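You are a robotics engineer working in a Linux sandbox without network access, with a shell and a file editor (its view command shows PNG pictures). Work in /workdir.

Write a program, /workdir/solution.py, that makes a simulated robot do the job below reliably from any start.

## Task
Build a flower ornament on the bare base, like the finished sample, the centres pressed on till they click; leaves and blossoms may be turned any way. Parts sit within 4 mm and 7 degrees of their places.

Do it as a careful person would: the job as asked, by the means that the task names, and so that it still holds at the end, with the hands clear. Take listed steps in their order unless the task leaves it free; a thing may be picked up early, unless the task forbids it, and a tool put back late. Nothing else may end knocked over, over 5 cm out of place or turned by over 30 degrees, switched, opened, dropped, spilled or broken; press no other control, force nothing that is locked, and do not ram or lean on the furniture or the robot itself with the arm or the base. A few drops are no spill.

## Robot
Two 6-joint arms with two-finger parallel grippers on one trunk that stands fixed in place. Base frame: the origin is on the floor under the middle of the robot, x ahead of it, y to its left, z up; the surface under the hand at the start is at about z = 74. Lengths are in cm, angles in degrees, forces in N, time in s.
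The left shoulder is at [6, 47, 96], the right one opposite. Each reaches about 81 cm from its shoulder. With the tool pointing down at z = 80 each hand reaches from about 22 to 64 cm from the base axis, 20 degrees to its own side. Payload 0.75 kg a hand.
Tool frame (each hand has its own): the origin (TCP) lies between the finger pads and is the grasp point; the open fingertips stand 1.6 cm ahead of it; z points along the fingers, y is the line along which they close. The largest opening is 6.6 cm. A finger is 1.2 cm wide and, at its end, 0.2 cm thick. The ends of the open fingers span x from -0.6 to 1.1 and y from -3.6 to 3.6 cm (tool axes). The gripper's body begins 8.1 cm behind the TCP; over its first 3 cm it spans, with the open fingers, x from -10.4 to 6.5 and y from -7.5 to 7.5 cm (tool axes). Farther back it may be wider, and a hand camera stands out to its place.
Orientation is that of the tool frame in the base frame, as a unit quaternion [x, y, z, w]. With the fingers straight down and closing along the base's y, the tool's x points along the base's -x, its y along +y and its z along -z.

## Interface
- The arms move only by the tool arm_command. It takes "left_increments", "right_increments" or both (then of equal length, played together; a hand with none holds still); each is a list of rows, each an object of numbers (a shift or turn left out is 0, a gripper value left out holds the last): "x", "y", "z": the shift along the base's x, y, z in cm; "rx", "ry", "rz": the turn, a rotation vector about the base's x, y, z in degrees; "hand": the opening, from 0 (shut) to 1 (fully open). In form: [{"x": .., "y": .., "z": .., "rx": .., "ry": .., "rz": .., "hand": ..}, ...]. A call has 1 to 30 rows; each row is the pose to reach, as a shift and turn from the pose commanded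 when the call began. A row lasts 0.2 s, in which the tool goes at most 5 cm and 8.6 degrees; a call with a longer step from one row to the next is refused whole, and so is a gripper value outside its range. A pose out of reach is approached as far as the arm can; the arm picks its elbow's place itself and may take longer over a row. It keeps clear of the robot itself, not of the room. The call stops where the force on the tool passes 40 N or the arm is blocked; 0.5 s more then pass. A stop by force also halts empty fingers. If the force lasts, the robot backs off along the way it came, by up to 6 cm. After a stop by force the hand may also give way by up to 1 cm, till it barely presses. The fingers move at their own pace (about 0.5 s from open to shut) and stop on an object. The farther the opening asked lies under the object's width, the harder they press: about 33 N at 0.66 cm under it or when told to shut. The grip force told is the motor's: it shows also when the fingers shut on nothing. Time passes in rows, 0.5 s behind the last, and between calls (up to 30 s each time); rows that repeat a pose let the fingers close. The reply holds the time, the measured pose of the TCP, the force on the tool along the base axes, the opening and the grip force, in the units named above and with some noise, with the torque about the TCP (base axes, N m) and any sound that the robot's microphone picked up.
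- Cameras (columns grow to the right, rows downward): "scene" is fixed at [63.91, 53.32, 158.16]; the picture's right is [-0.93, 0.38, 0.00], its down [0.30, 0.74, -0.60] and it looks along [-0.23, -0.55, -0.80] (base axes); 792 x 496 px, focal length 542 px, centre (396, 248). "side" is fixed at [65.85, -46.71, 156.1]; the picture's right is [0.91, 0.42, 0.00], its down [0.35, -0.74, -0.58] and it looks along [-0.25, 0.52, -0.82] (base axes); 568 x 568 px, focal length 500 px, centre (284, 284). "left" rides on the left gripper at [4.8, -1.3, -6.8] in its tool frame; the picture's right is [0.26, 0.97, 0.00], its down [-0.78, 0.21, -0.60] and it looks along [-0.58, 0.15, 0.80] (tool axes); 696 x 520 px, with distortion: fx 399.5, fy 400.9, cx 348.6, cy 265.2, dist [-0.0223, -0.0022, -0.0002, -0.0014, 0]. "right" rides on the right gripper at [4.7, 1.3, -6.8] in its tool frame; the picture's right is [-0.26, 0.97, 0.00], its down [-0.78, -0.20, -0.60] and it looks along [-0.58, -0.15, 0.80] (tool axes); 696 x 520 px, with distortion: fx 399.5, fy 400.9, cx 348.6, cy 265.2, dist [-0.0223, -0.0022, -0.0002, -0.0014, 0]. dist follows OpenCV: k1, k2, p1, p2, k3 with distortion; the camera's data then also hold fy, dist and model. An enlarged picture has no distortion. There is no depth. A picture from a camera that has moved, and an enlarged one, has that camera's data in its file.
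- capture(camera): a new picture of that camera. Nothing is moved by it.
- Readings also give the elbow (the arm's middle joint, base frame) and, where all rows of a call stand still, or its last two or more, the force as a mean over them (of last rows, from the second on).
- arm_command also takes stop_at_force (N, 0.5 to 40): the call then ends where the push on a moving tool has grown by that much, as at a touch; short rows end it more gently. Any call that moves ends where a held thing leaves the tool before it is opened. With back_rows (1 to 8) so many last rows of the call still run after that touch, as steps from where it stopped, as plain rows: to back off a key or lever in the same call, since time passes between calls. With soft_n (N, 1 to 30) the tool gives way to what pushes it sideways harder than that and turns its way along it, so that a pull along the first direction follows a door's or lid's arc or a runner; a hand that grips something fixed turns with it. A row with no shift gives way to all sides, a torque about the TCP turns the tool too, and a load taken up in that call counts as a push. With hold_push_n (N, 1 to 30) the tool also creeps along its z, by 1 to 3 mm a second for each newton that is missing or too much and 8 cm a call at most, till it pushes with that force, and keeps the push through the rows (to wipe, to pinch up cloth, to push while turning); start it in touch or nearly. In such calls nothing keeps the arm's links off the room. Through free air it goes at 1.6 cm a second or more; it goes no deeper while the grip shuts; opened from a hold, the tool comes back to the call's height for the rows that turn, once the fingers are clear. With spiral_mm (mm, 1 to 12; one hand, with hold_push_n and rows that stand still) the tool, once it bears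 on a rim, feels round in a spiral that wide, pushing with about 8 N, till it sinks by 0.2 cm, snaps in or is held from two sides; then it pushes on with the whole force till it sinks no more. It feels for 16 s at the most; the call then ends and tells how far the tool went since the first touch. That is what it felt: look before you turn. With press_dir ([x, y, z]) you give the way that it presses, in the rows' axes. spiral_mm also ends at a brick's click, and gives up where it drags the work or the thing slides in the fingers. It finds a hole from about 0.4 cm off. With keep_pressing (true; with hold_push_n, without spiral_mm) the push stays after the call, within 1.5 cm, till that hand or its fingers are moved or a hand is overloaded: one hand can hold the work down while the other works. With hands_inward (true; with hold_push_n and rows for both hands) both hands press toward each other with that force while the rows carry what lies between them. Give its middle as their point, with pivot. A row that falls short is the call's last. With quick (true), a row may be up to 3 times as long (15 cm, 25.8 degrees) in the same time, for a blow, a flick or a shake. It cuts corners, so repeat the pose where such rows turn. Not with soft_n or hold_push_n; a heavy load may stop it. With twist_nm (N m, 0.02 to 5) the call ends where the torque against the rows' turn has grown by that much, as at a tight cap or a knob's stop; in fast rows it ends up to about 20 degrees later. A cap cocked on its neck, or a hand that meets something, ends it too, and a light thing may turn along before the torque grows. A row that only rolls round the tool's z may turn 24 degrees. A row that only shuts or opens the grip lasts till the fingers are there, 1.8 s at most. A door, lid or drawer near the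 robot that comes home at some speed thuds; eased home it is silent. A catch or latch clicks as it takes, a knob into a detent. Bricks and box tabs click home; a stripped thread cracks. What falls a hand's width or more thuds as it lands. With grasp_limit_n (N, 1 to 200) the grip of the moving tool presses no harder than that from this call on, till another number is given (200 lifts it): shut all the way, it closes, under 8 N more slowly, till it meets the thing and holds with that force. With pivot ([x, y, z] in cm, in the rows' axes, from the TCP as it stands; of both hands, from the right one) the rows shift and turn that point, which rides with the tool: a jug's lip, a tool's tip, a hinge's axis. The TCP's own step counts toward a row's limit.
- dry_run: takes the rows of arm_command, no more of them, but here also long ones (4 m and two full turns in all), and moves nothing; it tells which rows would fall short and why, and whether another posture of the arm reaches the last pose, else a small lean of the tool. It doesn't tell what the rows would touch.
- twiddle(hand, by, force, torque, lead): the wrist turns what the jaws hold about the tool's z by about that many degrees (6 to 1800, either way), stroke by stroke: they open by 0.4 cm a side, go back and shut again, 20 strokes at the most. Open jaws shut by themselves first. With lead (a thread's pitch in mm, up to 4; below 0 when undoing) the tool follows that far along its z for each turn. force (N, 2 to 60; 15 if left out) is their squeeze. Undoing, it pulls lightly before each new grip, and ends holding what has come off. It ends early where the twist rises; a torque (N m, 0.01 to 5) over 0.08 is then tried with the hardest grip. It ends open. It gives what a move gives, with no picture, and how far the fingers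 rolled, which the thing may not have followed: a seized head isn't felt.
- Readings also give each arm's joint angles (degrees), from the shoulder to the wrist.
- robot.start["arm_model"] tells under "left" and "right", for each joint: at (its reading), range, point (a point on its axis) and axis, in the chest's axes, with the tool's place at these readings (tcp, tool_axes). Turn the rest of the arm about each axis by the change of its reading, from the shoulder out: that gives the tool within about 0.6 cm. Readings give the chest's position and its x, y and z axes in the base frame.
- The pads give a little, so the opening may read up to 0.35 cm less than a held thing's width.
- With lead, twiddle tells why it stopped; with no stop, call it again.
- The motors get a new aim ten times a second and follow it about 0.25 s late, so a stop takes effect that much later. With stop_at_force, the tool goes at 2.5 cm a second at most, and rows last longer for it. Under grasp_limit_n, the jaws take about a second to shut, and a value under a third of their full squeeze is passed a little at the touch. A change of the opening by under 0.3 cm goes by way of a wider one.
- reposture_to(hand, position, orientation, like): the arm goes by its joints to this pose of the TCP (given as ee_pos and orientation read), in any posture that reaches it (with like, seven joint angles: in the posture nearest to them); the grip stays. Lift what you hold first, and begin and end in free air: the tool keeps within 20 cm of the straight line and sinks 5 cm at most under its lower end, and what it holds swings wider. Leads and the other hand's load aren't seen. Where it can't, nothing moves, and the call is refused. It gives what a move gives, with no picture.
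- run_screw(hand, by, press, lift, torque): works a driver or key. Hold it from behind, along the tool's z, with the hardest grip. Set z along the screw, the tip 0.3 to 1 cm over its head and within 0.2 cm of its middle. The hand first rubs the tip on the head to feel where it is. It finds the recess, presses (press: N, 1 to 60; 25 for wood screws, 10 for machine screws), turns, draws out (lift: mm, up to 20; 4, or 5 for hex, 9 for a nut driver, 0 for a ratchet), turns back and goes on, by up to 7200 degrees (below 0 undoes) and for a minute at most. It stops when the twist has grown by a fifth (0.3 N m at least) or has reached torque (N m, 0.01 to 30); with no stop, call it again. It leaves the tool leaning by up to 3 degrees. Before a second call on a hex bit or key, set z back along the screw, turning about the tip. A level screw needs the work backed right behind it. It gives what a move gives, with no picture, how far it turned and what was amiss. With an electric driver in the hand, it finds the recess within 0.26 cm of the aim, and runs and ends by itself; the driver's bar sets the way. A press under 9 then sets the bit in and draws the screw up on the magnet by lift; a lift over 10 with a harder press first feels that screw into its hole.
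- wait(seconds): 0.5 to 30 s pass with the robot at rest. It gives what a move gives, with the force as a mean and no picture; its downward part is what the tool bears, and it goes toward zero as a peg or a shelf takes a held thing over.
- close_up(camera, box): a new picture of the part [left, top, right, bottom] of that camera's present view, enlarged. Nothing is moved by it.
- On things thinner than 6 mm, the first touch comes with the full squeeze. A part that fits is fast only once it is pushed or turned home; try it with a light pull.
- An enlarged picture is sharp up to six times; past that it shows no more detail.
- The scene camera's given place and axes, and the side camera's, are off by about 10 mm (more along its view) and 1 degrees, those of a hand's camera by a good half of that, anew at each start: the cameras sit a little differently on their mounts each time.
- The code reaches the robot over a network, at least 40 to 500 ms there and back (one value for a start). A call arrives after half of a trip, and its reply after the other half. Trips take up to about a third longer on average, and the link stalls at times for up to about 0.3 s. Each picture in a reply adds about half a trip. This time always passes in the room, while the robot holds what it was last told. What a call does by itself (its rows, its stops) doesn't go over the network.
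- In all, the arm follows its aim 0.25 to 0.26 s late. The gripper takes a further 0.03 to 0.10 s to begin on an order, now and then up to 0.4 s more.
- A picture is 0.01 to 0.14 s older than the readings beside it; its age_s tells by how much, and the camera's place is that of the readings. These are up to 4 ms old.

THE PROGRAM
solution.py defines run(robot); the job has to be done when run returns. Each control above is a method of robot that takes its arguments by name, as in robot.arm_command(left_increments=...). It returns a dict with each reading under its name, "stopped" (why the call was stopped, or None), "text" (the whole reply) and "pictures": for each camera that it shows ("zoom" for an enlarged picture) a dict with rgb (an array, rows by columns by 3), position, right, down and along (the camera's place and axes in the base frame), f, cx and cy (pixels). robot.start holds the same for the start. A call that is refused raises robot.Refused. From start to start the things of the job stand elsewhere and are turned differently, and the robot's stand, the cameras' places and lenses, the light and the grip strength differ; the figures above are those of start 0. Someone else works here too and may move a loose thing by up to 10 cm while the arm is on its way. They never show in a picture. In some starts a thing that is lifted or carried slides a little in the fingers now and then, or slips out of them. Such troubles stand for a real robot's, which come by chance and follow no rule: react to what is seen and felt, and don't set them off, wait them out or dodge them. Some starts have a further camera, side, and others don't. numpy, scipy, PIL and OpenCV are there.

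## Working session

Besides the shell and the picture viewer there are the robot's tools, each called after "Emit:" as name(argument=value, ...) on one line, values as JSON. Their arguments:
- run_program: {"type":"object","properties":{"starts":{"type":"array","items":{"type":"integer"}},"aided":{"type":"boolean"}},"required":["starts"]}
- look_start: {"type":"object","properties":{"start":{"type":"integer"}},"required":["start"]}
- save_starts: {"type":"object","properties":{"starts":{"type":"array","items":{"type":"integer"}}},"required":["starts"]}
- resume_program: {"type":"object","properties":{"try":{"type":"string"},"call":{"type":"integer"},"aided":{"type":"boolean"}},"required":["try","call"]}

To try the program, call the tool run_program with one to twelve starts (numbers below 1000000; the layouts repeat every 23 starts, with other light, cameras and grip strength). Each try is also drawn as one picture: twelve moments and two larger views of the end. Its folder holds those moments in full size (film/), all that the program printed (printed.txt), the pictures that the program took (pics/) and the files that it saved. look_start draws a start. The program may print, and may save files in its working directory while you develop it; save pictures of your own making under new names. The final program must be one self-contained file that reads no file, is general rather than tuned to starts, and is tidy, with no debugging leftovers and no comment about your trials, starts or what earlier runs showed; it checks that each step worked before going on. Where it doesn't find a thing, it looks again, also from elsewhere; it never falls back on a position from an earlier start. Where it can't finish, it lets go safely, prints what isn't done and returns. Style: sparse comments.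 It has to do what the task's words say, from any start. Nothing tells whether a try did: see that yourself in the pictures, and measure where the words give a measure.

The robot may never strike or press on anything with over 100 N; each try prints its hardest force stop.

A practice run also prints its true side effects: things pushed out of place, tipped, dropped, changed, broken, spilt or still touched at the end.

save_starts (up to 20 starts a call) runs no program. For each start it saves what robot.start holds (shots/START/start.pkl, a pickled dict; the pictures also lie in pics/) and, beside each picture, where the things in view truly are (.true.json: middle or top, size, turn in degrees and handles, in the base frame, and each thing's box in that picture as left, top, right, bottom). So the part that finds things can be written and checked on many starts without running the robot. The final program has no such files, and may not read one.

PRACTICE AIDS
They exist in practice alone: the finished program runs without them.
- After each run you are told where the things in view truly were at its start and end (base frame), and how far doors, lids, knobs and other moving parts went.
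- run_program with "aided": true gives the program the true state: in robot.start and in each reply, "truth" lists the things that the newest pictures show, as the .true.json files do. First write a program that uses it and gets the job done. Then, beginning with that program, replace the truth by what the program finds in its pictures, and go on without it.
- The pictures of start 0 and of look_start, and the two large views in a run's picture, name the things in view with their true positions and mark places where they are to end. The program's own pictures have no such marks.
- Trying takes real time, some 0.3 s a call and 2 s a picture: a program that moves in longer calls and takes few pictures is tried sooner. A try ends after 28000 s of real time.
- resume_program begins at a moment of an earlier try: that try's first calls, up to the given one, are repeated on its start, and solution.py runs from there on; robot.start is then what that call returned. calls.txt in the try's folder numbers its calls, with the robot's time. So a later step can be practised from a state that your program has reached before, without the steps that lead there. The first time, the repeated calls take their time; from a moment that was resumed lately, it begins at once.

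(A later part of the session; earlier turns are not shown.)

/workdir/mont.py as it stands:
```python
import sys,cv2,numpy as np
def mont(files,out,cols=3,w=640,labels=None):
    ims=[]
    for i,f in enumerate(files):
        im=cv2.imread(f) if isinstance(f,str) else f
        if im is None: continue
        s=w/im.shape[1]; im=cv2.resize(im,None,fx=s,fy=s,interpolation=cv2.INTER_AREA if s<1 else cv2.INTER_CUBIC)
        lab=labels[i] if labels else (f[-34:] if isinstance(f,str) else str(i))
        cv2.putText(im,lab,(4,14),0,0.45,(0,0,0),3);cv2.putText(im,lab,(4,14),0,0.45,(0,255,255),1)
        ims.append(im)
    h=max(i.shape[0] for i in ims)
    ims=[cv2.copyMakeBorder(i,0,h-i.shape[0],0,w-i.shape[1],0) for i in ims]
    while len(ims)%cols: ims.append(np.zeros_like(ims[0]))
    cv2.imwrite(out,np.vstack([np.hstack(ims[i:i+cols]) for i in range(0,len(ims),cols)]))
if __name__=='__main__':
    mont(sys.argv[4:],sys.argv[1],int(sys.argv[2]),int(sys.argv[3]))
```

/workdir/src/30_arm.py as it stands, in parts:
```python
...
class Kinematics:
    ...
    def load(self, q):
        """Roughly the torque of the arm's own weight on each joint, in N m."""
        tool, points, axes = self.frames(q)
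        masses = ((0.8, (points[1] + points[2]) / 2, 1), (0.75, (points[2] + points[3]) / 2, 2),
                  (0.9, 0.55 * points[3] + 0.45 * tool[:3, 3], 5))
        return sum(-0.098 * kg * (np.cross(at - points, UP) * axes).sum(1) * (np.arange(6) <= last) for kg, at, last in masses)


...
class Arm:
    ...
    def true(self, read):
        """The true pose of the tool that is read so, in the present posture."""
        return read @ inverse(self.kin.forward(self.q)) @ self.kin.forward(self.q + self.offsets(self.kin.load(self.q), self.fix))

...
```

```bash
cd /workdir; cat src/40_calibration.py src/45_space.py; cat dev.py; cat t13.py
```

```text
# ---------------------------------------------------------------- calibration

def whitener(covariance):
    return np.linalg.inv(np.linalg.cholesky(covariance))


class Calibration:
    """Finds the joint offsets and camera mounts of both arms from their pictures of the base and the fingers."""

    def __init__(self, arms, base):
        self.arms, self.base, self.guess = list(arms), base.copy(), base.copy()
        self.views, self.fingers = [], {}

    def add_view(self, arm, picture, camera):
        """camera: a body that was fitted to the base at its present estimate."""
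        read = camera_pose(picture) @ inverse(arm.nominal_mount) @ inverse(arm.kin.forward(arm.q))
        self.views.append((arm, read, arm.q, arm.kin.load(arm.q), inverse(self.base) @ camera.T,
                           whitener(camera.spread + doubt(0.03, 0.1))))

    def add_fingers(self, arm, camera):
        self.fingers[arm] = (camera.local, whitener(camera.spread + doubt(0.02, 0.2)))

    def solve(self):
        def unpack(x):
            fixes = {arm: x[3 + 16 * i:19 + 16 * i] * Arm.UNSURE for i, arm in enumerate(self.arms)}
            return self.guess @ pose([3 * x[0], 3 * x[1], 0], yawed(3 * x[2])), fixes

        def errors(x):
            base, fixes = unpack(x)
            mounts = {arm: arm.nominal_mount @ moved_by(fixes[arm][10:]) for arm in self.arms}
            rows = [white @ difference(base @ seen, read @ arm.kin.forward(q + arm.offsets(load, fixes[arm])) @ mounts[arm])
                    for arm, read, q, load, seen, white in self.views]
            return np.array(rows + [white @ difference(seen, mounts[arm]) for arm, (seen, white) in self.fingers.items()])

        shift = difference(self.guess, self.base)
        x = np.r_[shift[:2] / 3, np.degrees(shift[5]) / 3, np.concatenate([arm.fix / Arm.UNSURE for arm in self.arms])]
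        for step in range(4):
            e = errors(x)
            J = np.stack([(errors(x + 1e-4 * d) - e) / 1e-4 for d in np.eye(len(x))], -1).reshape(-1, len(x))
            w = np.repeat(1 / (1 + (e ** 2).sum(1) / 16 * (step > 0)), 6)
            x = x - np.linalg.solve(J.T @ (J * w[:, None]) + np.eye(len(x)), J.T @ (w * e.ravel()) + x)
        self.base, fixes = unpack(x)
        for arm in self.arms:
            arm.fix = fixes[arm]
        return np.linalg.norm(errors(x), axis=1)


def white_balance(picture):
    """Gains that turn the table to a middle grey."""
    view = View(picture, Body(camera_pose(picture)), np.ones(3))
    spots = np.array([(x, y, TABLE) for x in np.arange(22, 68, 0.7) for y in np.arange(-30, 30, 0.7)])
    uv, depth = view.project(spots)
    uv = uv[view.inside(uv, 2) & (depth > 1)].astype(int)
    colours = cv2.blur(view.rgb, (3, 3))[uv[:, 1], uv[:, 0]] + 0.004 if len(uv) > 200 else view.rgb[::8, ::8].reshape(-1, 3) + 0.004
    colours = colours[colours.mean(1) > 0.6 * np.percentile(colours.mean(1), 50)]
    tint = np.log(colours / colours.mean(1, keepdims=True))
    for keep in (70, 60):
        off = np.linalg.norm(tint - np.median(tint, 0), axis=1)
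        near = off <= np.percentile(off, keep)
        colours, tint = colours[near], tint[near]
    return 0.5 / np.median(colours.mean(1)) / np.exp(np.median(tint, 0))


def fit_fingers(arm, pictures, opening):
    """The camera's place in the tool frame, from the fingers in the mean of several pictures."""
    mean = np.mean([p["rgb"] / np.median(p["rgb"]) for p in pictures], 0) * 128
    picture, best = dict(pictures[0], rgb=mean), None
    fingers, camera = Body(np.eye(4), shape=gripper(opening), colour="dark"), Body(arm.mount)
    view = View(picture, camera, np.ones(3))
    for depth in np.arange(-2.4, 2.5, 0.6):
        view.camera = Body(arm.nominal_mount @ pose([0, 0, depth]), doubt((0.5, 0.5, 1.0), 0.7))
        scan(view, fingers, 1.8)
        view.camera.prior = arm.nominal_mount
        fit([(view, fingers)], (0.4, 0.3, 0.2, 0.1, 0.05, 0.03))
        score, length = agreement(view, fingers)
        if length > 6 and (best is None or score > best[0]):
            best = (score, view.camera)
    return best or (0.0, None)


# ---------------------------------------------------------------- keeping clear

class Part(Body):
    """A piece of the kit. Its parent is nothing while it is loose, a hand while it is held, else what it sits on."""

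    def __init__(self, kind, colour, T, length=None):
        super().__init__(T, doubt((0.6, 0.6, 0.1), (0.3, 0.3, 10)), None, STEMS[length] if length else SHAPES[kind], colour)
        self.kind, self.length, self.score = kind, length, 0.0


def balls_of(bodies):
    return np.vstack([[0, 0, 0, 0.0]] + [np.column_stack([apply(b.T, b.shape.balls[:, :3]), b.shape.balls[:, 3]]) for b in bodies])


def arm_balls(arm, joints, opening, room):
    tool, points, _ = arm.kin.frames(joints)
    hand = ([(0, y, -9.2, 3.2) for y in (-5.5, -2, 2, 5.5)] + [(x, 0, -10.3, 3.0) for x in (-5, -8.5)] + [(4.7, 0, -7.3, 2.4)]
            + [(0, 0, z, 4.0) for z in (-13.5, -17, -20.5)]
            + [(0.3, s * (opening / 2 + 0.55 * r), z, r) for s in (1, -1) for z, r in ((1, 0.7), (-0.4, 1.2), (-2.4, 1.9), (-5.2, 2.8))])
    hand = np.array(hand)
    links = np.vstack([np.linspace(points[1], points[2], 6), np.linspace(points[2], points[3], 7)])
    return np.vstack([np.column_stack([apply(tool, hand[:, :3]), hand[:, 3] + room]),
                      np.column_stack([links, np.full(len(links), 4.5 + room)])])


def segment_distance(points, a, b):
    t = np.clip((points - a) @ (b - a) / ((b - a) @ (b - a)), 0, 1)
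    return np.linalg.norm(points - a - t[:, None] * (b - a), axis=1)


class Room:
    """What one arm has to keep clear of, with its fingers so far open and this load (balls in the tool frame)."""

    def __init__(self, arm, balls, opening, load=None):
        self.arm, self.balls, self.load = arm, balls, load
        low, high, self.extra = hand_boxes(opening)
        self.middle, self.half = (low + high)[:, None] / 2, (high - low)[:, None] / 2
        self.corners = corners(low, high)

    def clearance(self, joints, tips=0.0):
        """The least distance to anything; tips: how much nearer the fingertips may come to the table and the base."""
        tool, points, _ = self.arm.kin.frames(joints)
        local = apply(inverse(tool), self.balls[:, :3])
        near = np.linalg.norm(local - [0, 0, -8], axis=1) < 24
        local, radius = local[near], self.balls[near, 3]
        gaps = np.linalg.norm(np.maximum(np.abs(local - self.middle) - self.half, 0), axis=2) - radius
        floor = apply(tool, self.corners)[..., 2].min(1) - TABLE
        gaps[4:8] += tips * (self.balls[near, 2] + radius < TABLE + BASE_TOP + 0.05)
        floor[4:8] += tips
        least = [5.0, (np.minimum(gaps.min(1, initial=9), floor) - self.extra).min(),
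                 (segment_distance(self.balls[:, :3], points[2], points[3]) - self.balls[:, 3]).min() - 5]
        if self.load is not None:
            least.append((np.linalg.norm(local - self.load[:, None, :3], axis=2) - radius - self.load[:, 3:]).min(initial=9))
            least.append((apply(tool, self.load[:, :3])[:, 2] - self.load[:, 3]).min() - TABLE)
        return float(min(least))

    def free(self, a, b, start, goal):
        """Whether the way between two postures is clear; less room is asked near the ends of the whole route."""
        n = int(np.abs(b - a) @ [55, 50, 45, 15, 20, 10] / 1.8) + 2
        for i in sorted(range(1, n + 1), key=lambda i: -(i & -i)):
            joints = a + (b - a) * i / n
            place = self.arm.kin.forward(joints)[:3, 3]
            wanted = min([2.2] + [room - 0.3 + 0.12 * np.linalg.norm(place - end) for end, room in (start, goal)])
            if self.clearance(joints) < wanted:
                return False
        return True

    def route(self, a, b):
        """Postures to pass between a and b, or None."""
        kin = self.arm.kin
        ends = [(kin.forward(q)[:3, 3], self.clearance(q)) for q in (a, b)]

        def raised(q, up, back):
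            T = kin.forward(q)
            wrist = T[:3, 3] - kin.hand * T[:3, 2] - kin.shoulder
            for more in (0, 3, 6, 10):
                higher = kin.solve(shifted(T, up * UP - (back + more) * toward(heading(wrist))), q)
                if higher is not None and ease(kin, higher, 0) > -3:
                    return higher if np.abs(higher - q)[3] < 0.6 else np.r_[higher[:3], q[3:]]

        ways = [(0, 0), (4, 0), (8, 0), (13, 0), (6, 6), (19, 3), (13, 12), (25, 8), (3, 10)]
        first, last = ([q if way == (0, 0) else raised(q, *way) for way in ways] for q in (a, b))
        first = [q for q in first if q is a or (q is not None and self.free(a, q, *ends))]
        last = [q for q in last if q is b or (q is not None and self.free(q, b, *ends))]
        pairs = sorted(itertools.product(first, last), key=lambda p: np.abs(p[0] - a)[:3].sum() + np.abs(p[1] - b)[:3].sum())
        for p, q in pairs:
            if self.free(p, q, *ends):
                return [via for via in (p, q) if via is not a and via is not b]
        home = rest_posture(self.arm)
        p = next((q for q in first if self.free(q, home, *ends)), None)
        q = next((q for q in last if self.free(home, q, *ends)), None)
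        return None if p is None or q is None else [via for via in (p, home, q) if via is not a and via is not b]


def ease(kin, joints, least_bend=11.0):
    """0 for a comfortable posture, less for one near the end of reach or with a stretched or twisted wrist."""
    if joints is None or np.any(joints < kin.limits[:, 0] + 0.06) or np.any(joints > kin.limits[:, 1] - 0.06):
        return -99.0
    elbow, roll, bend = np.degrees([joints[2] - kin.kink, abs(joints[3]), abs(joints[4])])
    if elbow < 27 or bend < least_bend or roll > 115:
        return -99.0
    return -(1.5 * ramp(elbow, 50, 27) ** 2 + 0.6 * ramp(roll, 25, 100) + ramp(bend, 2 * least_bend + 1, least_bend)
             + 0.8 * ramp(elbow, 125, 160))


def radial(arm, point):
    return heading(np.asarray(point) - arm.kin.shoulder)


def rest_posture(arm):
    place = arm.kin.shoulder + [17, 9 * arm.kin.side, 11]
    return arm.kin.solve(pose(place, tool_axes(radial(arm, place), 5)))
import glob,json,pickle
exec(''.join(open(f).read() for f in sorted(glob.glob('/workdir/src/*.py'))))
from mont import mont
np.set_printoptions(precision=2,suppress=True,linewidth=170)
def camT(p):
    R=np.column_stack([p['right'],p['down'],p['along']]); u,s,v=np.linalg.svd(R); return pose(p['position'],u@v)
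def draw(view,bodies,scale=1,crop=None):
    im=np.clip(view.rgb*255,0,255).astype(np.uint8)[...,::-1].copy()
    if scale!=1: im=cv2.resize(im,None,fx=scale,fy=scale,interpolation=cv2.INTER_CUBIC)
    for b in bodies:
        P,uv,n,h=outline(view,b,4.0)
        for u,k in zip(uv,h): cv2.circle(im,tuple(np.round(((u+.5)*scale-.5)*16).astype(int).tolist()),12,(0,255,255) if k else (255,255,0),-1,cv2.LINE_AA,4)
    return im
def truth(s):
    T={}
    for f in glob.glob(f'/workdir/shots/{s%23}/pics/*.true.json'):
        for t in json.load(open(f))['things']: T[(t['name'],tuple(t['centre']))]=t
    return list(T.values())
def tbase(s):
    t=[t for t in truth(s) if 'base' in t['name']][0]; return pose(t['centre'][:2]+[74],yawed(t['yaw']))
def rectify(view,T,z,ext,res):
    xs=np.arange(-ext[0],ext[0],res); ys=np.arange(ext[1],-ext[1],-res)
    X,Y=np.meshgrid(xs,ys); uv,_=view.project(apply(T,np.stack([X,Y,np.full_like(X,z)],-1)))
    return pick_pixels(view.rgb,uv),xs,ys
def u8(im): return np.clip(im*255,0,255).astype(np.uint8)[...,::-1].copy()
from scipy.optimize import least_squares
from scipy.sparse import lil_matrix
from scipy.optimize._numdiff import approx_derivative,group_columns
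rd=lambda r,h: pose(r[h+'_ee_pos'],Rotation.from_quat(r[h+'_orientation']).as_matrix())
def calibrate(setshape,x0,pairs,rounds=3,slack=(.2,.1,.06),reach=.12,sig=None,nfev=8):
    """setshape(x) sets the bodies' shapes; all bodies with a sigma are free"""
    x0=np.array(x0,float); x=x0.copy(); n=len(x); sig=np.full(n,1.0) if sig is None else np.array(sig,float)
    free=list({id(b):b for v,o in pairs for b in o.chain()+v.camera.chain() if b.covariance is not None}.values()); idx={id(b):n+6*i for i,b in enumerate(free)}
    for r in range(rounds):
        setshape(x); fit(pairs,slack); data=[]
        for v,b in pairs:
            P,uv,nr,h=outline(v,b,5.0)
            if len(P)<3: data.append((np.zeros((0,2)),np.zeros(0,bool),1)); continue
            px=v.f/np.median(v.project(P)[1]); o,q=seek_edges(v,b,uv,nr,h,max(3,reach*px)); k=q>0.3
            data.append(((uv+o[:,None]*nr)[k],h[k],px))
        L0=[b.local.copy() for b in free]
        def res(z):
            setshape(z[:n]); out=[(z[:n]-x0)/sig*0.03]
            for b,L in zip(free,L0):
                d=z[idx[id(b)]:][:6]; b.local=L@pose(d[:3],turn(d[3:]/10)); E=inverse(b.prior)@b.local
                out.append(0.03*np.r_[E[:3,3],rotvec(E[:3,:3])]/np.sqrt(np.diag(b.covariance)))
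            for (v,b),(e,h,px) in zip(pairs,data):
                if not len(e): continue
                D=np.min([p.distance(e) for p in patches(v,b)],0)
                if h.any():
                    hs=[Patch(v,apply(b.T,rim)) for rim in b.shape.holes]
                    D[h]=np.min([p.distance(e[h]) for p in hs if p.seen],0)
                out.append(D/px)
            return np.concatenate(out)
        m=n+6*len(free)+sum(len(d[0]) for d in data); S=lil_matrix((m,n+6*len(free))); S[:,:n]=1; k=n
        for b in free: S[k:k+6,idx[id(b)]:idx[id(b)]+6]=1; k+=6
        k0=k
        for (v,o),d in zip(pairs,data):
            for b in o.chain()+v.camera.chain():
                if b.covariance is not None: S[k:k+len(d[0]),idx[id(b)]:idx[id(b)]+6]=1
            k+=len(d[0])
        S=S.tocsc(); G=group_columns(S); z=np.r_[x,np.zeros(6*len(free))]
        for it in range(nfev):
            e=res(z); J=approx_derivative(res,z,method='2-point',abs_step=2e-3,f0=e,sparsity=(S,G)); w=np.ones(m); w[k0:]=1/(1+(e[k0:]/0.04)**2)
            Jw=J.multiply(w[:,None]).tocsc(); z=z-np.linalg.solve((J.T@Jw).toarray()+0.002*np.eye(len(z)),Jw.T@e)
        e=res(z)[k0:]; x=z[:n]
        print(np.round(x,3).tolist(),'med %.4f rms %.4f'%(np.median(np.abs(e)),np.sqrt(np.mean(np.minimum(e**2,.01)))),flush=True)
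    return x
def plot(series,w=620,h=400,title=''):
    im=np.full((h,w,3),255,np.uint8); Y=np.concatenate([np.ravel(s) for s in series]); lo,hi=Y.min()-1e-6,Y.max()+1e-6; cols=[(0,0,0),(0,0,220),(0,160,0),(220,0,0),(0,180,220),(200,0,200),(180,180,0),(120,120,120)]
    st=10**np.floor(np.log10((hi-lo)/2))
    for g in np.arange(np.ceil(lo/st)*st,hi,st):
        y=int(h-10-(g-lo)/(hi-lo)*(h-30)); cv2.line(im,(0,y),(w,y),(225,225,225)); cv2.putText(im,'%g'%round(g,4),(2,y),0,.35,(0,0,0))
    for s,c in zip(series,cols):
        p=np.column_stack([np.linspace(30,w-5,len(s)),h-10-(np.array(s)-lo)/(hi-lo)*(h-30)]).astype(np.int32); cv2.polylines(im,[p],False,c,1,cv2.LINE_AA)
        for u in p: cv2.circle(im,tuple(u.tolist()),2,c,-1)
    cv2.putText(im,title,(60,14),0,.5,(0,0,0)); return im
from dev import *
import time
class Fake: pass
def calib(s,S,obs,verbose=True):
    rb=Fake(); rb.start=S; arms={h:Arm(rb,h) for h in HANDS}; B=tbase(s)
    cal=Calibration(arms.values(),B@pose([1,-1,0],yawed(2))); gain={h:white_balance(S['pictures'][h]) for h in HANDS}
    for h in HANDS:
        a=arms[h]; P=[o for o in obs if o[0]==h]
        op=[o[1] for o in P if o[2][h+'_opening']>6.5]
        t0=time.time(); sc,cam=fit_fingers(a,op,6.61); cal.add_fingers(a,cam); cal.solve()
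        if verbose: print(s,h,'gain',gain[h],'fingers',len(op),round(sc,2),difference(a.nominal_mount,cam.local)*[1,1,1,57,57,57],'%.1fs'%(time.time()-t0))
        ag=[]
        for i,(h_,pic,r) in enumerate(P):
            a.note(r); C=a.true(camera_pose(pic)@inverse(a.nominal_mount))@a.mount
            cam=Body(C,doubt(2,4)); v=View(pic,cam,gain[h]); v.blockers=[Body(inverse(a.mount),parent=cam,shape=gripper(a.opening))]
            base=Body(cal.base,shape=BASE,colour='clay')
            scan(v,base,5 if i<3 else 2); fit([(v,base)],(1.2,.8,.5,.3,.15,.08,.05)); g,l=agreement(v,base); ag.append(g)
            if g>0.6 and l>25: cal.add_view(a,pic,cam); e=cal.solve()
        if verbose: print('  agree',np.array(ag),'%.1fs'%(time.time()-t0))
    if verbose:
        print('  res',e); print('  base',difference(B,cal.base)*[1,1,1,57,57,57])
        for a in arms.values(): print('  ',np.degrees(a.fix[:10]),a.fix[10:13],np.degrees(a.fix[13:]))
    return arms,gain,cal
if __name__=='__main__':
  out={}
  for s in (0,10,12):
    log,pics=pickle.load(open(f'runs/007_start{s}/log.pkl','rb')); S=pics[0][1]
    arms,gain,cal=calib(s,S,[p[1:] for p in pics[1:] if p[0]=='pose']); out[s]=({h:a.fix for h,a in arms.items()},gain,cal.base)
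  pickle.dump(out,open('cal007.pkl','wb'))
```

View /workdir/start0/pics/000_scene.png

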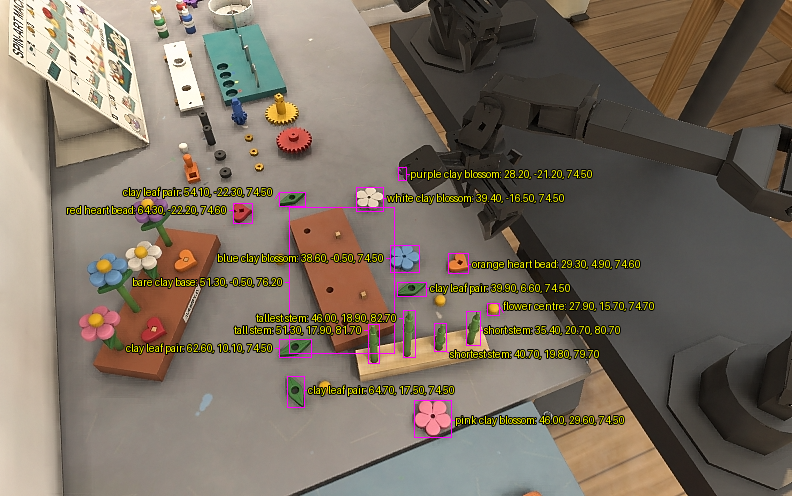

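```bash
cd /workdir; cat explore5.py | head -80; ls runs/007_start0 runs/007_start0/pics | head -30; python3 - <<'E'
import json,pickle
d=json.load(open('shots/0/pics/000_scene.true.json'))
for t in d['things']: print(t)
S=pickle.load(open('shots/0/start.pkl','rb'))
print(S.keys())
print({k:v for k,v in S['pictures']['scene'].items() if k!='rgb'})
print(S['text'][:1500])
E
```

```text
import pickle
def run(robot):
    S=robot.start; A={h:Arm(robot,h) for h in HANDS}; D=np.degrees; log=[]
    def at(a,p,t,off=0): return pose(p,tool_axes(heading(np.array(p)-a.kin.shoulder)+off,t))
    for a in A.values(): a.follow([a.kin.solve(at(a,[26,-30*a.kin.side,104],20))])
    a=A['right']; a.follow([a.kin.solve(at(a,[50,-5,90],25))],rest=3)
    mode=int(S['left_ee_pos'][0]<35)
    c=c0=a.command_for(a.joints,a.tension); T0=a.kin.forward(c0); away=np.radians([1.2,-3,-2.2,1.5,1.5,1.5])
    for j in (('same','x',4) if mode else ('slow','z','xslow')):
        for k in range(24):
            if j in('x','xslow'): c1=a.kin.solve(shifted(T0,[0.02*k,0,0]))
            elif j=='z': c1=a.kin.solve(shifted(T0,[0,0,0.02*k]))
            elif j==4: c1=c0+np.radians(0.05*k)*np.eye(6)[j]
            else: c1=c0
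            n=8 if 'slow' in str(j) else 2
            r=a.send([c,c1+away,c1+away,c1+away]+[c1+away*(1-(i+1)/n) for i in range(n)]+[c1]); c=c1; log.append((j,D(c1-c0),D(a.joints),D(a.q),a.read[:3,3],a.kin.forward(c1)[:3,3]-T0[:3,3]))
    pickle.dump(log,open('log.pkl','wb'))
runs/007_start0:
calls.txt
film
film.png
log.pkl
pics
printed.txt
solution.py

runs/007_start0/pics:
000_left.json
000_left.png
000_right.json
000_right.png
000_scene.json
000_scene.png
000_side.json
000_side.png
005_zoom.json
005_zoom.png
007_zoom.json
007_zoom.png
010_zoom.json
010_zoom.png
012_zoom.json
012_zoom.png
015_zoom.json
015_zoom.png
017_zoom.json
017_zoom.png
{'name': 'bare clay base', 'centre': [51.3, -0.5, 76.2], 'size': [28.0, 10.6, 4.4], 'yaw': -90.0, 'tilt': 0, 'foot_top_z': [74.0, 78.3], 'box': [289, 207, 394, 353]}
{'name': 'short stem', 'centre': [35.4, 20.7, 80.7], 'size': [1.8, 1.8, 11.6], 'yaw': -100.0, 'tilt': 0, 'foot_top_z': [74.9, 86.5], 'box': [466, 311, 480, 345]}
{'name': 'clay leaf pair', 'centre': [64.7, 17.5, 74.5], 'size': [5.8, 2.3, 1.0], 'yaw': 99.0, 'tilt': 0, 'foot_top_z': [74.0, 75.0], 'box': [287, 376, 304, 407]}
{'name': 'pink clay blossom', 'centre': [46.0, 29.6, 74.5], 'size': [5.5, 5.6, 1.1], 'yaw': 67.0, 'tilt': 0, 'foot_top_z': [74.0, 75.1], 'box': [414, 400, 451, 437]}
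{'name': 'tallest stem', 'centre': [46.0, 18.9, 82.7], 'size': [1.8, 1.8, 15.6], 'yaw': -100.0, 'tilt': 0, 'foot_top_z': [74.9, 90.5], 'box': [403, 310, 415, 357]}
{'name': 'clay leaf pair', 'centre': [39.9, 6.6, 74.5], 'size': [5.8, 2.3, 1.0], 'yaw': 2.0, 'tilt': 0, 'foot_top_z': [74.0, 75.0], 'box': [397, 282, 426, 296]}
{'name': 'blue clay blossom', 'centre': [38.6, -0.5, 74.5], 'size': [5.5, 5.6, 1.1], 'yaw': -58.0, 'tilt': 0, 'foot_top_z': [74.0, 75.1], 'box': [390, 245, 419, 272]}
{'name': 'shortest stem', 'centre': [40.7, 19.8, 79.7], 'size': [1.8, 1.8, 9.6], 'yaw': -100.0, 'tilt': 0, 'foot_top_z': [74.9, 84.5], 'box': [434, 323, 446, 351]}
{'name': 'clay leaf pair', 'centre': [54.1, -22.3, 74.5], 'size': [5.8, 2.3, 1.0], 'yaw': 11.0, 'tilt': 0, 'foot_top_z': [74.0, 75.0], 'box': [279, 192, 305, 206]}
{'name': 'white clay blossom', 'centre': [39.4, -16.5, 74.5], 'size': [5.5, 5.6, 1.1], 'yaw': 169.0, 'tilt': 0, 'foot_top_z': [74.0, 75.1], 'box': [356, 187, 383, 211]}
{'name': 'tall stem', 'centre': [51.3, 17.9, 81.7], 'size': [1.8, 1.8, 13.6], 'yaw': -100.0, 'tilt': 0, 'foot_top_z': [74.9, 88.5], 'box': [368, 324, 379, 363]}
{'name': 'clay leaf pair', 'centre': [62.6, 10.1, 74.5], 'size': [5.8, 2.3, 1.0], 'yaw': 6.0, 'tilt': 0, 'foot_top_z': [74.0, 75.0], 'box': [279, 339, 311, 357]}
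{'name': 'purple clay blossom', 'centre': [28.2, -21.2, 74.5], 'size': [5.5, 5.6, 1.1], 'yaw': -94.0, 'tilt': 0, 'foot_top_z': [74.0, 75.1], 'box': [398, 167, 406, 180]}
{'name': 'red heart bead', 'centre': [64.3, -22.2, 74.6], 'size': [4.4, 3.6, 1.2], 'yaw': -102.0, 'tilt': 0, 'foot_top_z': [74.0, 75.2], 'box': [233, 203, 252, 223]}
{'name': 'orange heart bead', 'centre': [29.3, 4.9, 74.6], 'size': [4.4, 3.6, 1.2], 'yaw': -147.0, 'tilt': 0, 'foot_top_z': [74.0, 75.2], 'box': [448, 253, 468, 273]}
{'name': 'flower centre', 'centre': [27.9, 15.7, 74.7], 'size': [1.9, 1.9, 1.4], 'yaw': 5.0, 'tilt': 0, 'foot_top_z': [74.0, 75.4], 'box': [487, 303, 499, 315]}
dict_keys(['stopped', 'text', 'time', 'left_ee_pos', 'left_orientation', 'left_contact_force', 'left_torque', 'left_opening', 'left_grip_force', 'left_joint angles', 'left_elbow', 'right_ee_pos', 'right_orientation', 'right_contact_force', 'right_torque', 'right_opening', 'right_grip_force', 'right_joint angles', 'right_elbow', 'chest position', 'chest axes', 'pictures', 'arm_model'])
{'position': array([ 63.91,  53.32, 158.16]), 'right': array([-0.9253,  0.3792,  0.    ]), 'down': array([ 0.3045,  0.743 , -0.596 ]), 'along': array([-0.226 , -0.5515, -0.803 ]), 'f': 541.7, 'cx': 396.0, 'cy': 248.0, 'age_s': 0.094}
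time: 0.0
left_ee_pos: [33.11, 12.33, 99.09]
left_orientation: [0.002, 1.0, 0.009, -0.008]
left_contact_force: [0.9, 0.4, -0.9]
left_torque: [0.03, -0.01, 0.01]
left_opening: 6.62
left_grip_force: 0.0
left_joint angles: [52.0, 17.6, 0.0, 79.6, 0.1, 84.2, 51.8]
left_elbow: [14.81, 35.29, 122.87]
right_ee_pos: [26.26, -12.15, 108.62]
right_orientation: [-0.002, 1.0, -0.009, -0.005]
right_contact_force: [-0.7, -0.7, 0.7]
right_torque: [-0.01, 0.01, 0.03]
right_opening: 6.61
right_grip_force: 0.1
right_joint angles: [59.8, 9.9, 0.0, 72.3, 0.1, 99.0, 59.5]
right_elbow: [11.58, -37.53, 124.45]
chest position: [-0.01, -0.0, 96.0]
chest axes: [[1.0, 0.0, 0.0], [0.0, 1.0, 0.0], [0.0, 0.0, 1.0]]
```

```bash
cd /workdir; cat t14.py | head -60; cat lay.py; ls shots/0/pics; ls v | wc -l
```

```text
from dev import *
import sys
class Fake: pass
cal=pickle.load(open('cal007.pkl','rb'))
def views():
    out=[]
    for s in (0,10,12):
        log,pics=pickle.load(open(f'runs/007_start{s}/log.pkl','rb')); rb=Fake(); rb.start=pics[0][1]; arms={h:Arm(rb,h) for h in HANDS}
        fix,gain,B=cal[s]; W=B@inverse(tbase(s))
        L=[(p[0],p[1],p[2],p[3][p[1]+'_opening']) for p in pics[1:]]
        if s==0:
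            for t,r in pickle.load(open('runs/005_start0/log.pkl','rb')):
                if len(t)==3 and t[1] in HANDS: L.append((t[0],t[1],r['pictures']['zoom'],6.6))
        for tag,h,pic,op in L:
            a=arms[h]; a.fix=fix[h]; read=camera_pose(pic)@inverse(a.nominal_mount); a.q=a.kin.solve(read)
            if a.q is None: continue
            cam=Body(a.true(read)@a.mount,doubt(0.06,0.15)); v=View(pic,cam,gain[h]); v.blockers=[Body(inverse(a.mount),parent=cam,shape=gripper(op))]
            out.append((s,tag,v,W))
    return out
def blossom(x):
    R,a,b,w,i0,z0,z1,i1,z2,i2,top,hr,hz=x
    petal=pillow(np.vstack([arc(R,0,a,b,-108,108,17),[(0.45,w),(0.0,0),(0.45,-w)]]),(i0,0),(0,z0),(0,z1),(i1,z2),(i2,top))
    return Shape([petal@yawed(72*k).T for k in range(5)],[(ring(hr,hz,n=20),1)],rough=0.04)
def leaf(x):
    w0,w1,w2,w3,w4,w5,L,i0,z0,z1,i1,top,hr,hz=x
    q=[(L,0.02),(2.7,w5),(2.2,w4),(1.5,w3),(0.9,w2),(0.45,w1),(0.0,w0)]; h=q+[(-a,b) for a,b in q[-2::-1]]; o=h+[(-a,-b) for a,b in h]
    return Shape([pillow(o,(i0,0),(0,z0),(0,z1),(i1,top))],[(ring(hr,hz,n=24),1)],rough=0.03)
def heart(x):
    cx,cy,a,b,ty,fx,fy,i0,z0,z1,i1,z2,i2,top,hs,hz,py=x
    lobe=pillow(np.vstack([arc(cx,cy,a,b,-35,170,19),[(-0.3,0),(0,ty),(fx,fy)]]),(i0,0),(0,z0),(0,z1),(i1,z2),(i2,top))
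    tip=pillow([(0.03,py),(0.45,py+0.6),(-0.45,py+0.6),(-0.03,py)],(0.05,0.02),(0,z0),(0,z1),(0.1,top-0.06))
    return Shape([lobe,lobe*[-1,1,1],tip],[(square(hs,hz),1)],rough=0.03)
def centre(x):
    r0,r1,z1,r2,z2,r3,z3,r4,z4,top=x
    return Shape([lathe((r0,0),(r1,z1),(r2,z2),(r3,z3),(r4,z4),(0.1,top))],rough=0.025)
K=dict(blossom=(blossom,[1.85,1.05,1.05,0.28,.1,.12,.8,.06,.98,.25,1.08,.35,1.02]),leaf=(leaf,[1.15,1.08,.93,.7,.4,.15,2.9,.05,.08,.8,.15,.97,.7,.97]),
 heart=(heart,[1.1,.55,1.1,1.1,-1.75,1.2,-.85,.1,.12,.9,.06,1.08,.25,1.18,.9,1.18,-2.]),centre=(centre,[.88,.95,.1,.95,.85,.8,1.15,.45,1.34,1.4]))
if __name__=='__main__':
  kind=sys.argv[1]; make,x0=K[kind]; pairs=[]; V=views()
  for s,tag,v,W in V:
    name=tag if isinstance(tag,str) else tag[0]
    if tag=='pose' or tag=='wide': continue
    for t in truth(s):
        if kind not in t['name']: continue
        col={'leaf':'green','centre':'yellow'}.get(kind,t['name'].split()[0])
        b=Body(W@pose(t['centre'][:2]+[74],yawed(t['yaw'])),doubt((.5,.5,.05),(.2,.2,10 if kind!='centre' else .1)),shape=make(x0),colour=col)
        uv,d=v.project(b.T[:3,3])
        if not v.inside(uv,60) or d>25 or d<3 or v.f/d<30: continue
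        if kind=='blossom': b.local=b.prior=b.local@pose(R=yawed(float(sys.argv[2])))
        p0=b.local.copy(); scan(v,b,1.0,range(-36,36,6) if kind=='blossom' else (0,)); fit([(v,b)]); g=agreement(v,b)[0]
        print(s,name[:14],col,'%.2f'%g,'%.0f px/cm'%(v.f/d),difference(p0,b.local)*[1,1,1,57,57,57])
        if g>0.35: pairs.append((v,b))
  def setshape(x):
    sh=make(x)
    for v,b in pairs: b.shape=sh
  x=calibrate(setshape,x0,pairs,3,reach=.15,nfev=3,sig=np.full(len(x0),0.05))
  print(np.array([agreement(*p)[0] for p in pairs]))
  def crop(v,b):
    im=draw(v,[b]); uv=v.project(apply(b.T,b.shape.cloud))[0]; c=(uv.min(0)+uv.max(0))/2; r=int((uv.max(0)-uv.min(0)).max()/2+15)
    return cv2.getRectSubPix(im,(2*r,2*r),tuple(c))
import json,glob,pickle,numpy as np
for s in range(40):
    T={}
    for f in glob.glob(f'shots/{s}/pics/*.true.json'):
        for t in json.load(open(f))['things']:
            T[(t['name'],tuple(t['centre']))]=t
    d=pickle.load(open(f'shots/{s}/start.pkl','rb'))
    b=[t for t in T.values() if 'base' in t['name']]
    st=sorted([t for t in T.values() if 'stem' in t['name']],key=lambda t:t['centre'][0])
    print(s,len(T),list(d['pictures']),[ (t['centre'],t['yaw'],t['size']) for t in b],[(t['name'][:-5],t['centre'][:2]) for t in st], d['pictures']['scene']['position'],d['pictures']['scene']['rgb'].shape)
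names=set()
for f in glob.glob(f'shots/*/pics/*.true.json'):
    for t in json.load(open(f))['things']: names.add((t['name'],tuple(t['size']),tuple(t['foot_top_z']),tuple(t.keys())))
for n in sorted(names): print(n)
000_left.json
000_left.png
000_left.true.json
000_right.json
000_right.png
000_right.true.json
000_scene.json
000_scene.png
000_scene.true.json
000_side.json
000_side.png
000_side.true.json
6
```

```bash
cd /workdir; python3 - <<'E'
from dev import *
L=pickle.load(open('runs/005_start0/log.pkl','rb'))
for t,r in L[:40]:
    if 'pictures' in r and 'zoom' in r['pictures']:
        p=r['pictures']['zoom']; print(t,p['rgb'].shape,round(p['f'],1),round(p['cx'],1),round(p['cy'],1),p['along'],p['position'])
E
grep -n close_up runs/005_start0/calls.txt | head -12; grep -n "close_up" explore3.py explore4.py explore2.py | head
```

```text
('purple_top', 'right', 'zoom') (517, 696, 3) 758.3 260.5 439.4 [ 0.29  0.1  -0.95] [ 27.67 -21.95  88.74]
('purple_side', 'right', 'zoom') (517, 696, 3) 1009.4 193.7 317.5 [ 0.65  0.52 -0.55] [ 18.78 -32.35  85.36]
('white_top', 'right', 'zoom') (517, 696, 3) 769.3 264.1 455.7 [ 0.3   0.06 -0.95] [ 38.87 -17.02  89.  ]
('white_side', 'right', 'zoom') (517, 696, 3) 938.6 160.3 219.8 [ 0.72  0.44 -0.54] [ 28.77 -26.67  82.95]
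('heart_top', 'right', 'zoom') (517, 696, 3) 900.5 218.6 438.5 [ 0.34  0.39 -0.85] [27.6   0.27 87.79]
('heart_side', 'right', 'zoom') (517, 696, 3) 1145.3 179.1 241.7 [ 0.47  0.7  -0.54] [23.19 -8.5  83.55]
('centre_top', 'left', 'zoom') (517, 696, 3) 1364.8 507.5 568.8 [ 0.33 -0.2  -0.92] [26.78 17.43 86.8 ]
('centre_side', 'left', 'zoom') (517, 696, 3) 1915.7 595.5 489.4 [ 0.62 -0.61 -0.49] [19.93 26.7  84.41]
('leaf_top', 'left', 'zoom') (517, 696, 3) 1186.0 456.8 662.7 [ 0.44 -0.28 -0.85] [36.71 10.45 96.5 ]
('stems', 'left', 'zoom') (517, 696, 3) 660.4 458.3 289.7 [ 0.75 -0.65 -0.16] [31.34 36.75 87.11]
('tip', 'left', 'zoom') (517, 696, 3) 1649.6 700.4 -19.7 [ 0.75 -0.65 -0.16] [31.34 36.74 87.11]
('grip1.0', 'right', 'zoom') (517, 696, 3) 645.6 132.8 218.1 [ 0.8   0.58 -0.16] [ 19.5  -18.89 109.37]
('fingers1.0', 'left', 'zoom') (517, 696, 3) 385.0 346.8 263.6 [ 0.8  -0.59 -0.07] [ 38.45  12.88 104.74]
('grip0.5', 'right', 'zoom') (517, 696, 3) 645.6 132.8 218.1 [ 0.8   0.58 -0.16] [ 19.47 -18.9  109.34]
('fingers0.5', 'left', 'zoom') (517, 696, 3) 385.0 346.8 263.6 [ 0.8  -0.59 -0.07] [ 38.43  12.82 104.77]
('grip0.0', 'right', 'zoom') (517, 696, 3) 647.7 132.9 217.2 [ 0.8   0.58 -0.16] [ 19.45 -18.92 109.33]
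('fingers0.0', 'left', 'zoom') (517, 696, 3) 385.0 346.8 263.6 [ 0.81 -0.59 -0.07] [ 38.46  12.84 104.78]
('grip', 'scene', 'zoom') (496, 792, 3) 1037.4 331.8 394.5 [-0.23 -0.55 -0.8 ] [ 63.91  53.32 158.16]
('grip', 'side', 'zoom') (568, 568, 3) 1309.8 233.0 714.6 [-0.25  0.52 -0.82] [ 65.85 -46.71 156.1 ]
6:6 8.0 s close_up
10:10 11.8 s close_up
15:15 17.0 s close_up
19:19 20.6 s close_up
24:24 26.2 s close_up
28:28 29.7 s close_up
35:35 39.0 s close_up
39:39 42.9 s close_up
45:45 50.0 s close_up
51:51 57.0 s close_up
53:53 57.7 s close_up
61:61 68.2 s close_up
explore4.py:28:        r=robot.close_up(camera=h,box=[int(b) for b in box]); pics.append((tag,h,r['pictures']['zoom'],dict(st['last']))); return r['pictures']['zoom']
```

```bash
cd /workdir; cat mont.py; python3 - <<'E'
from dev import *
ims=[]
for s in range(23):
    S=pickle.load(open(f'shots/{s}/start.pkl','rb')); p=S['pictures']['scene']
    ims.append(cv2.resize(p['rgb'][...,::-1],(400,260),interpolation=cv2.INTER_AREA)); cv2.putText(ims[-1],str(s)+(' +side' if 'side' in S['pictures'] else ''),(5,20),0,.6,(0,0,255),2)
    print(s,p['rgb'].shape,p['f'],p['position'])
ims.append(ims[0]*0)
cv2.imwrite('v/a.png',np.vstack([np.hstack(ims[i:i+4]) for i in range(0,24,4)]))
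E
```

```text
import sys,cv2,numpy as np
def mont(files,out,cols=3,w=640,labels=None):
    ims=[]
    for i,f in enumerate(files):
        im=cv2.imread(f) if isinstance(f,str) else f
        if im is None: continue
        s=w/im.shape[1]; im=cv2.resize(im,None,fx=s,fy=s,interpolation=cv2.INTER_AREA if s<1 else cv2.INTER_CUBIC)
        lab=labels[i] if labels else (f[-34:] if isinstance(f,str) else str(i))
        cv2.putText(im,lab,(4,14),0,0.45,(0,0,0),3);cv2.putText(im,lab,(4,14),0,0.45,(0,255,255),1)
        ims.append(im)
    h=max(i.shape[0] for i in ims)
    ims=[cv2.copyMakeBorder(i,0,h-i.shape[0],0,w-i.shape[1],0) for i in ims]
    while len(ims)%cols: ims.append(np.zeros_like(ims[0]))
    cv2.imwrite(out,np.vstack([np.hstack(ims[i:i+cols]) for i in range(0,len(ims),cols)]))
if __name__=='__main__':
    mont(sys.argv[4:],sys.argv[1],int(sys.argv[2]),int(sys.argv[3]))
0 (496, 792, 3) 541.7 [ 63.91  53.32 158.16]
1 (496, 792, 3) 681.4 [ 17.83 107.3  156.25]
2 (496, 792, 3) 656.3 [ 21.01 -69.49 141.59]
3 (496, 792, 3) 580.3 [ 37.12 -67.07 147.92]
4 (496, 792, 3) 560.7 [ 34.65 -59.08 151.61]
5 (496, 792, 3) 639.4 [ 44.18  62.25 139.99]
6 (496, 792, 3) 656.0 [-22.9  -43.69 140.2 ]
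7 (496, 792, 3) 611.3 [ 32.25  60.39 135.87]
8 (496, 792, 3) 605.7 [ 25.57  67.81 132.06]
9 (496, 792, 3) 681.4 [ 35.74 101.52 149.1 ]
10 (496, 792, 3) 566.7 [ 76.42 -35.13 157.81]
11 (496, 792, 3) 665.6 [ 86.72  99.22 140.05]
12 (496, 792, 3) 513.8 [ 78.96  28.86 157.65]
13 (496, 792, 3) 606.9 [ 64.36  41.67 150.26]
14 (496, 792, 3) 611.1 [ 37.27  81.75 132.86]
15 (496, 792, 3) 572.2 [ 26.01  51.93 159.85]
16 (496, 792, 3) 660.8 [ 24.62  62.3  141.35]
17 (496, 792, 3) 600.7 [ 21.64  67.38 135.91]
18 (496, 792, 3) 665.6 [ 22.03  66.69 133.97]
19 (496, 792, 3) 681.4 [ 20.54  61.12 184.13]
20 (496, 792, 3) 547.3 [ 32.19 -70.31 134.92]
21 (496, 792, 3) 681.4 [ 56.78 -97.77 164.83]
22 (496, 792, 3) 557.5 [ 41.15 -78.76 137.37]
```

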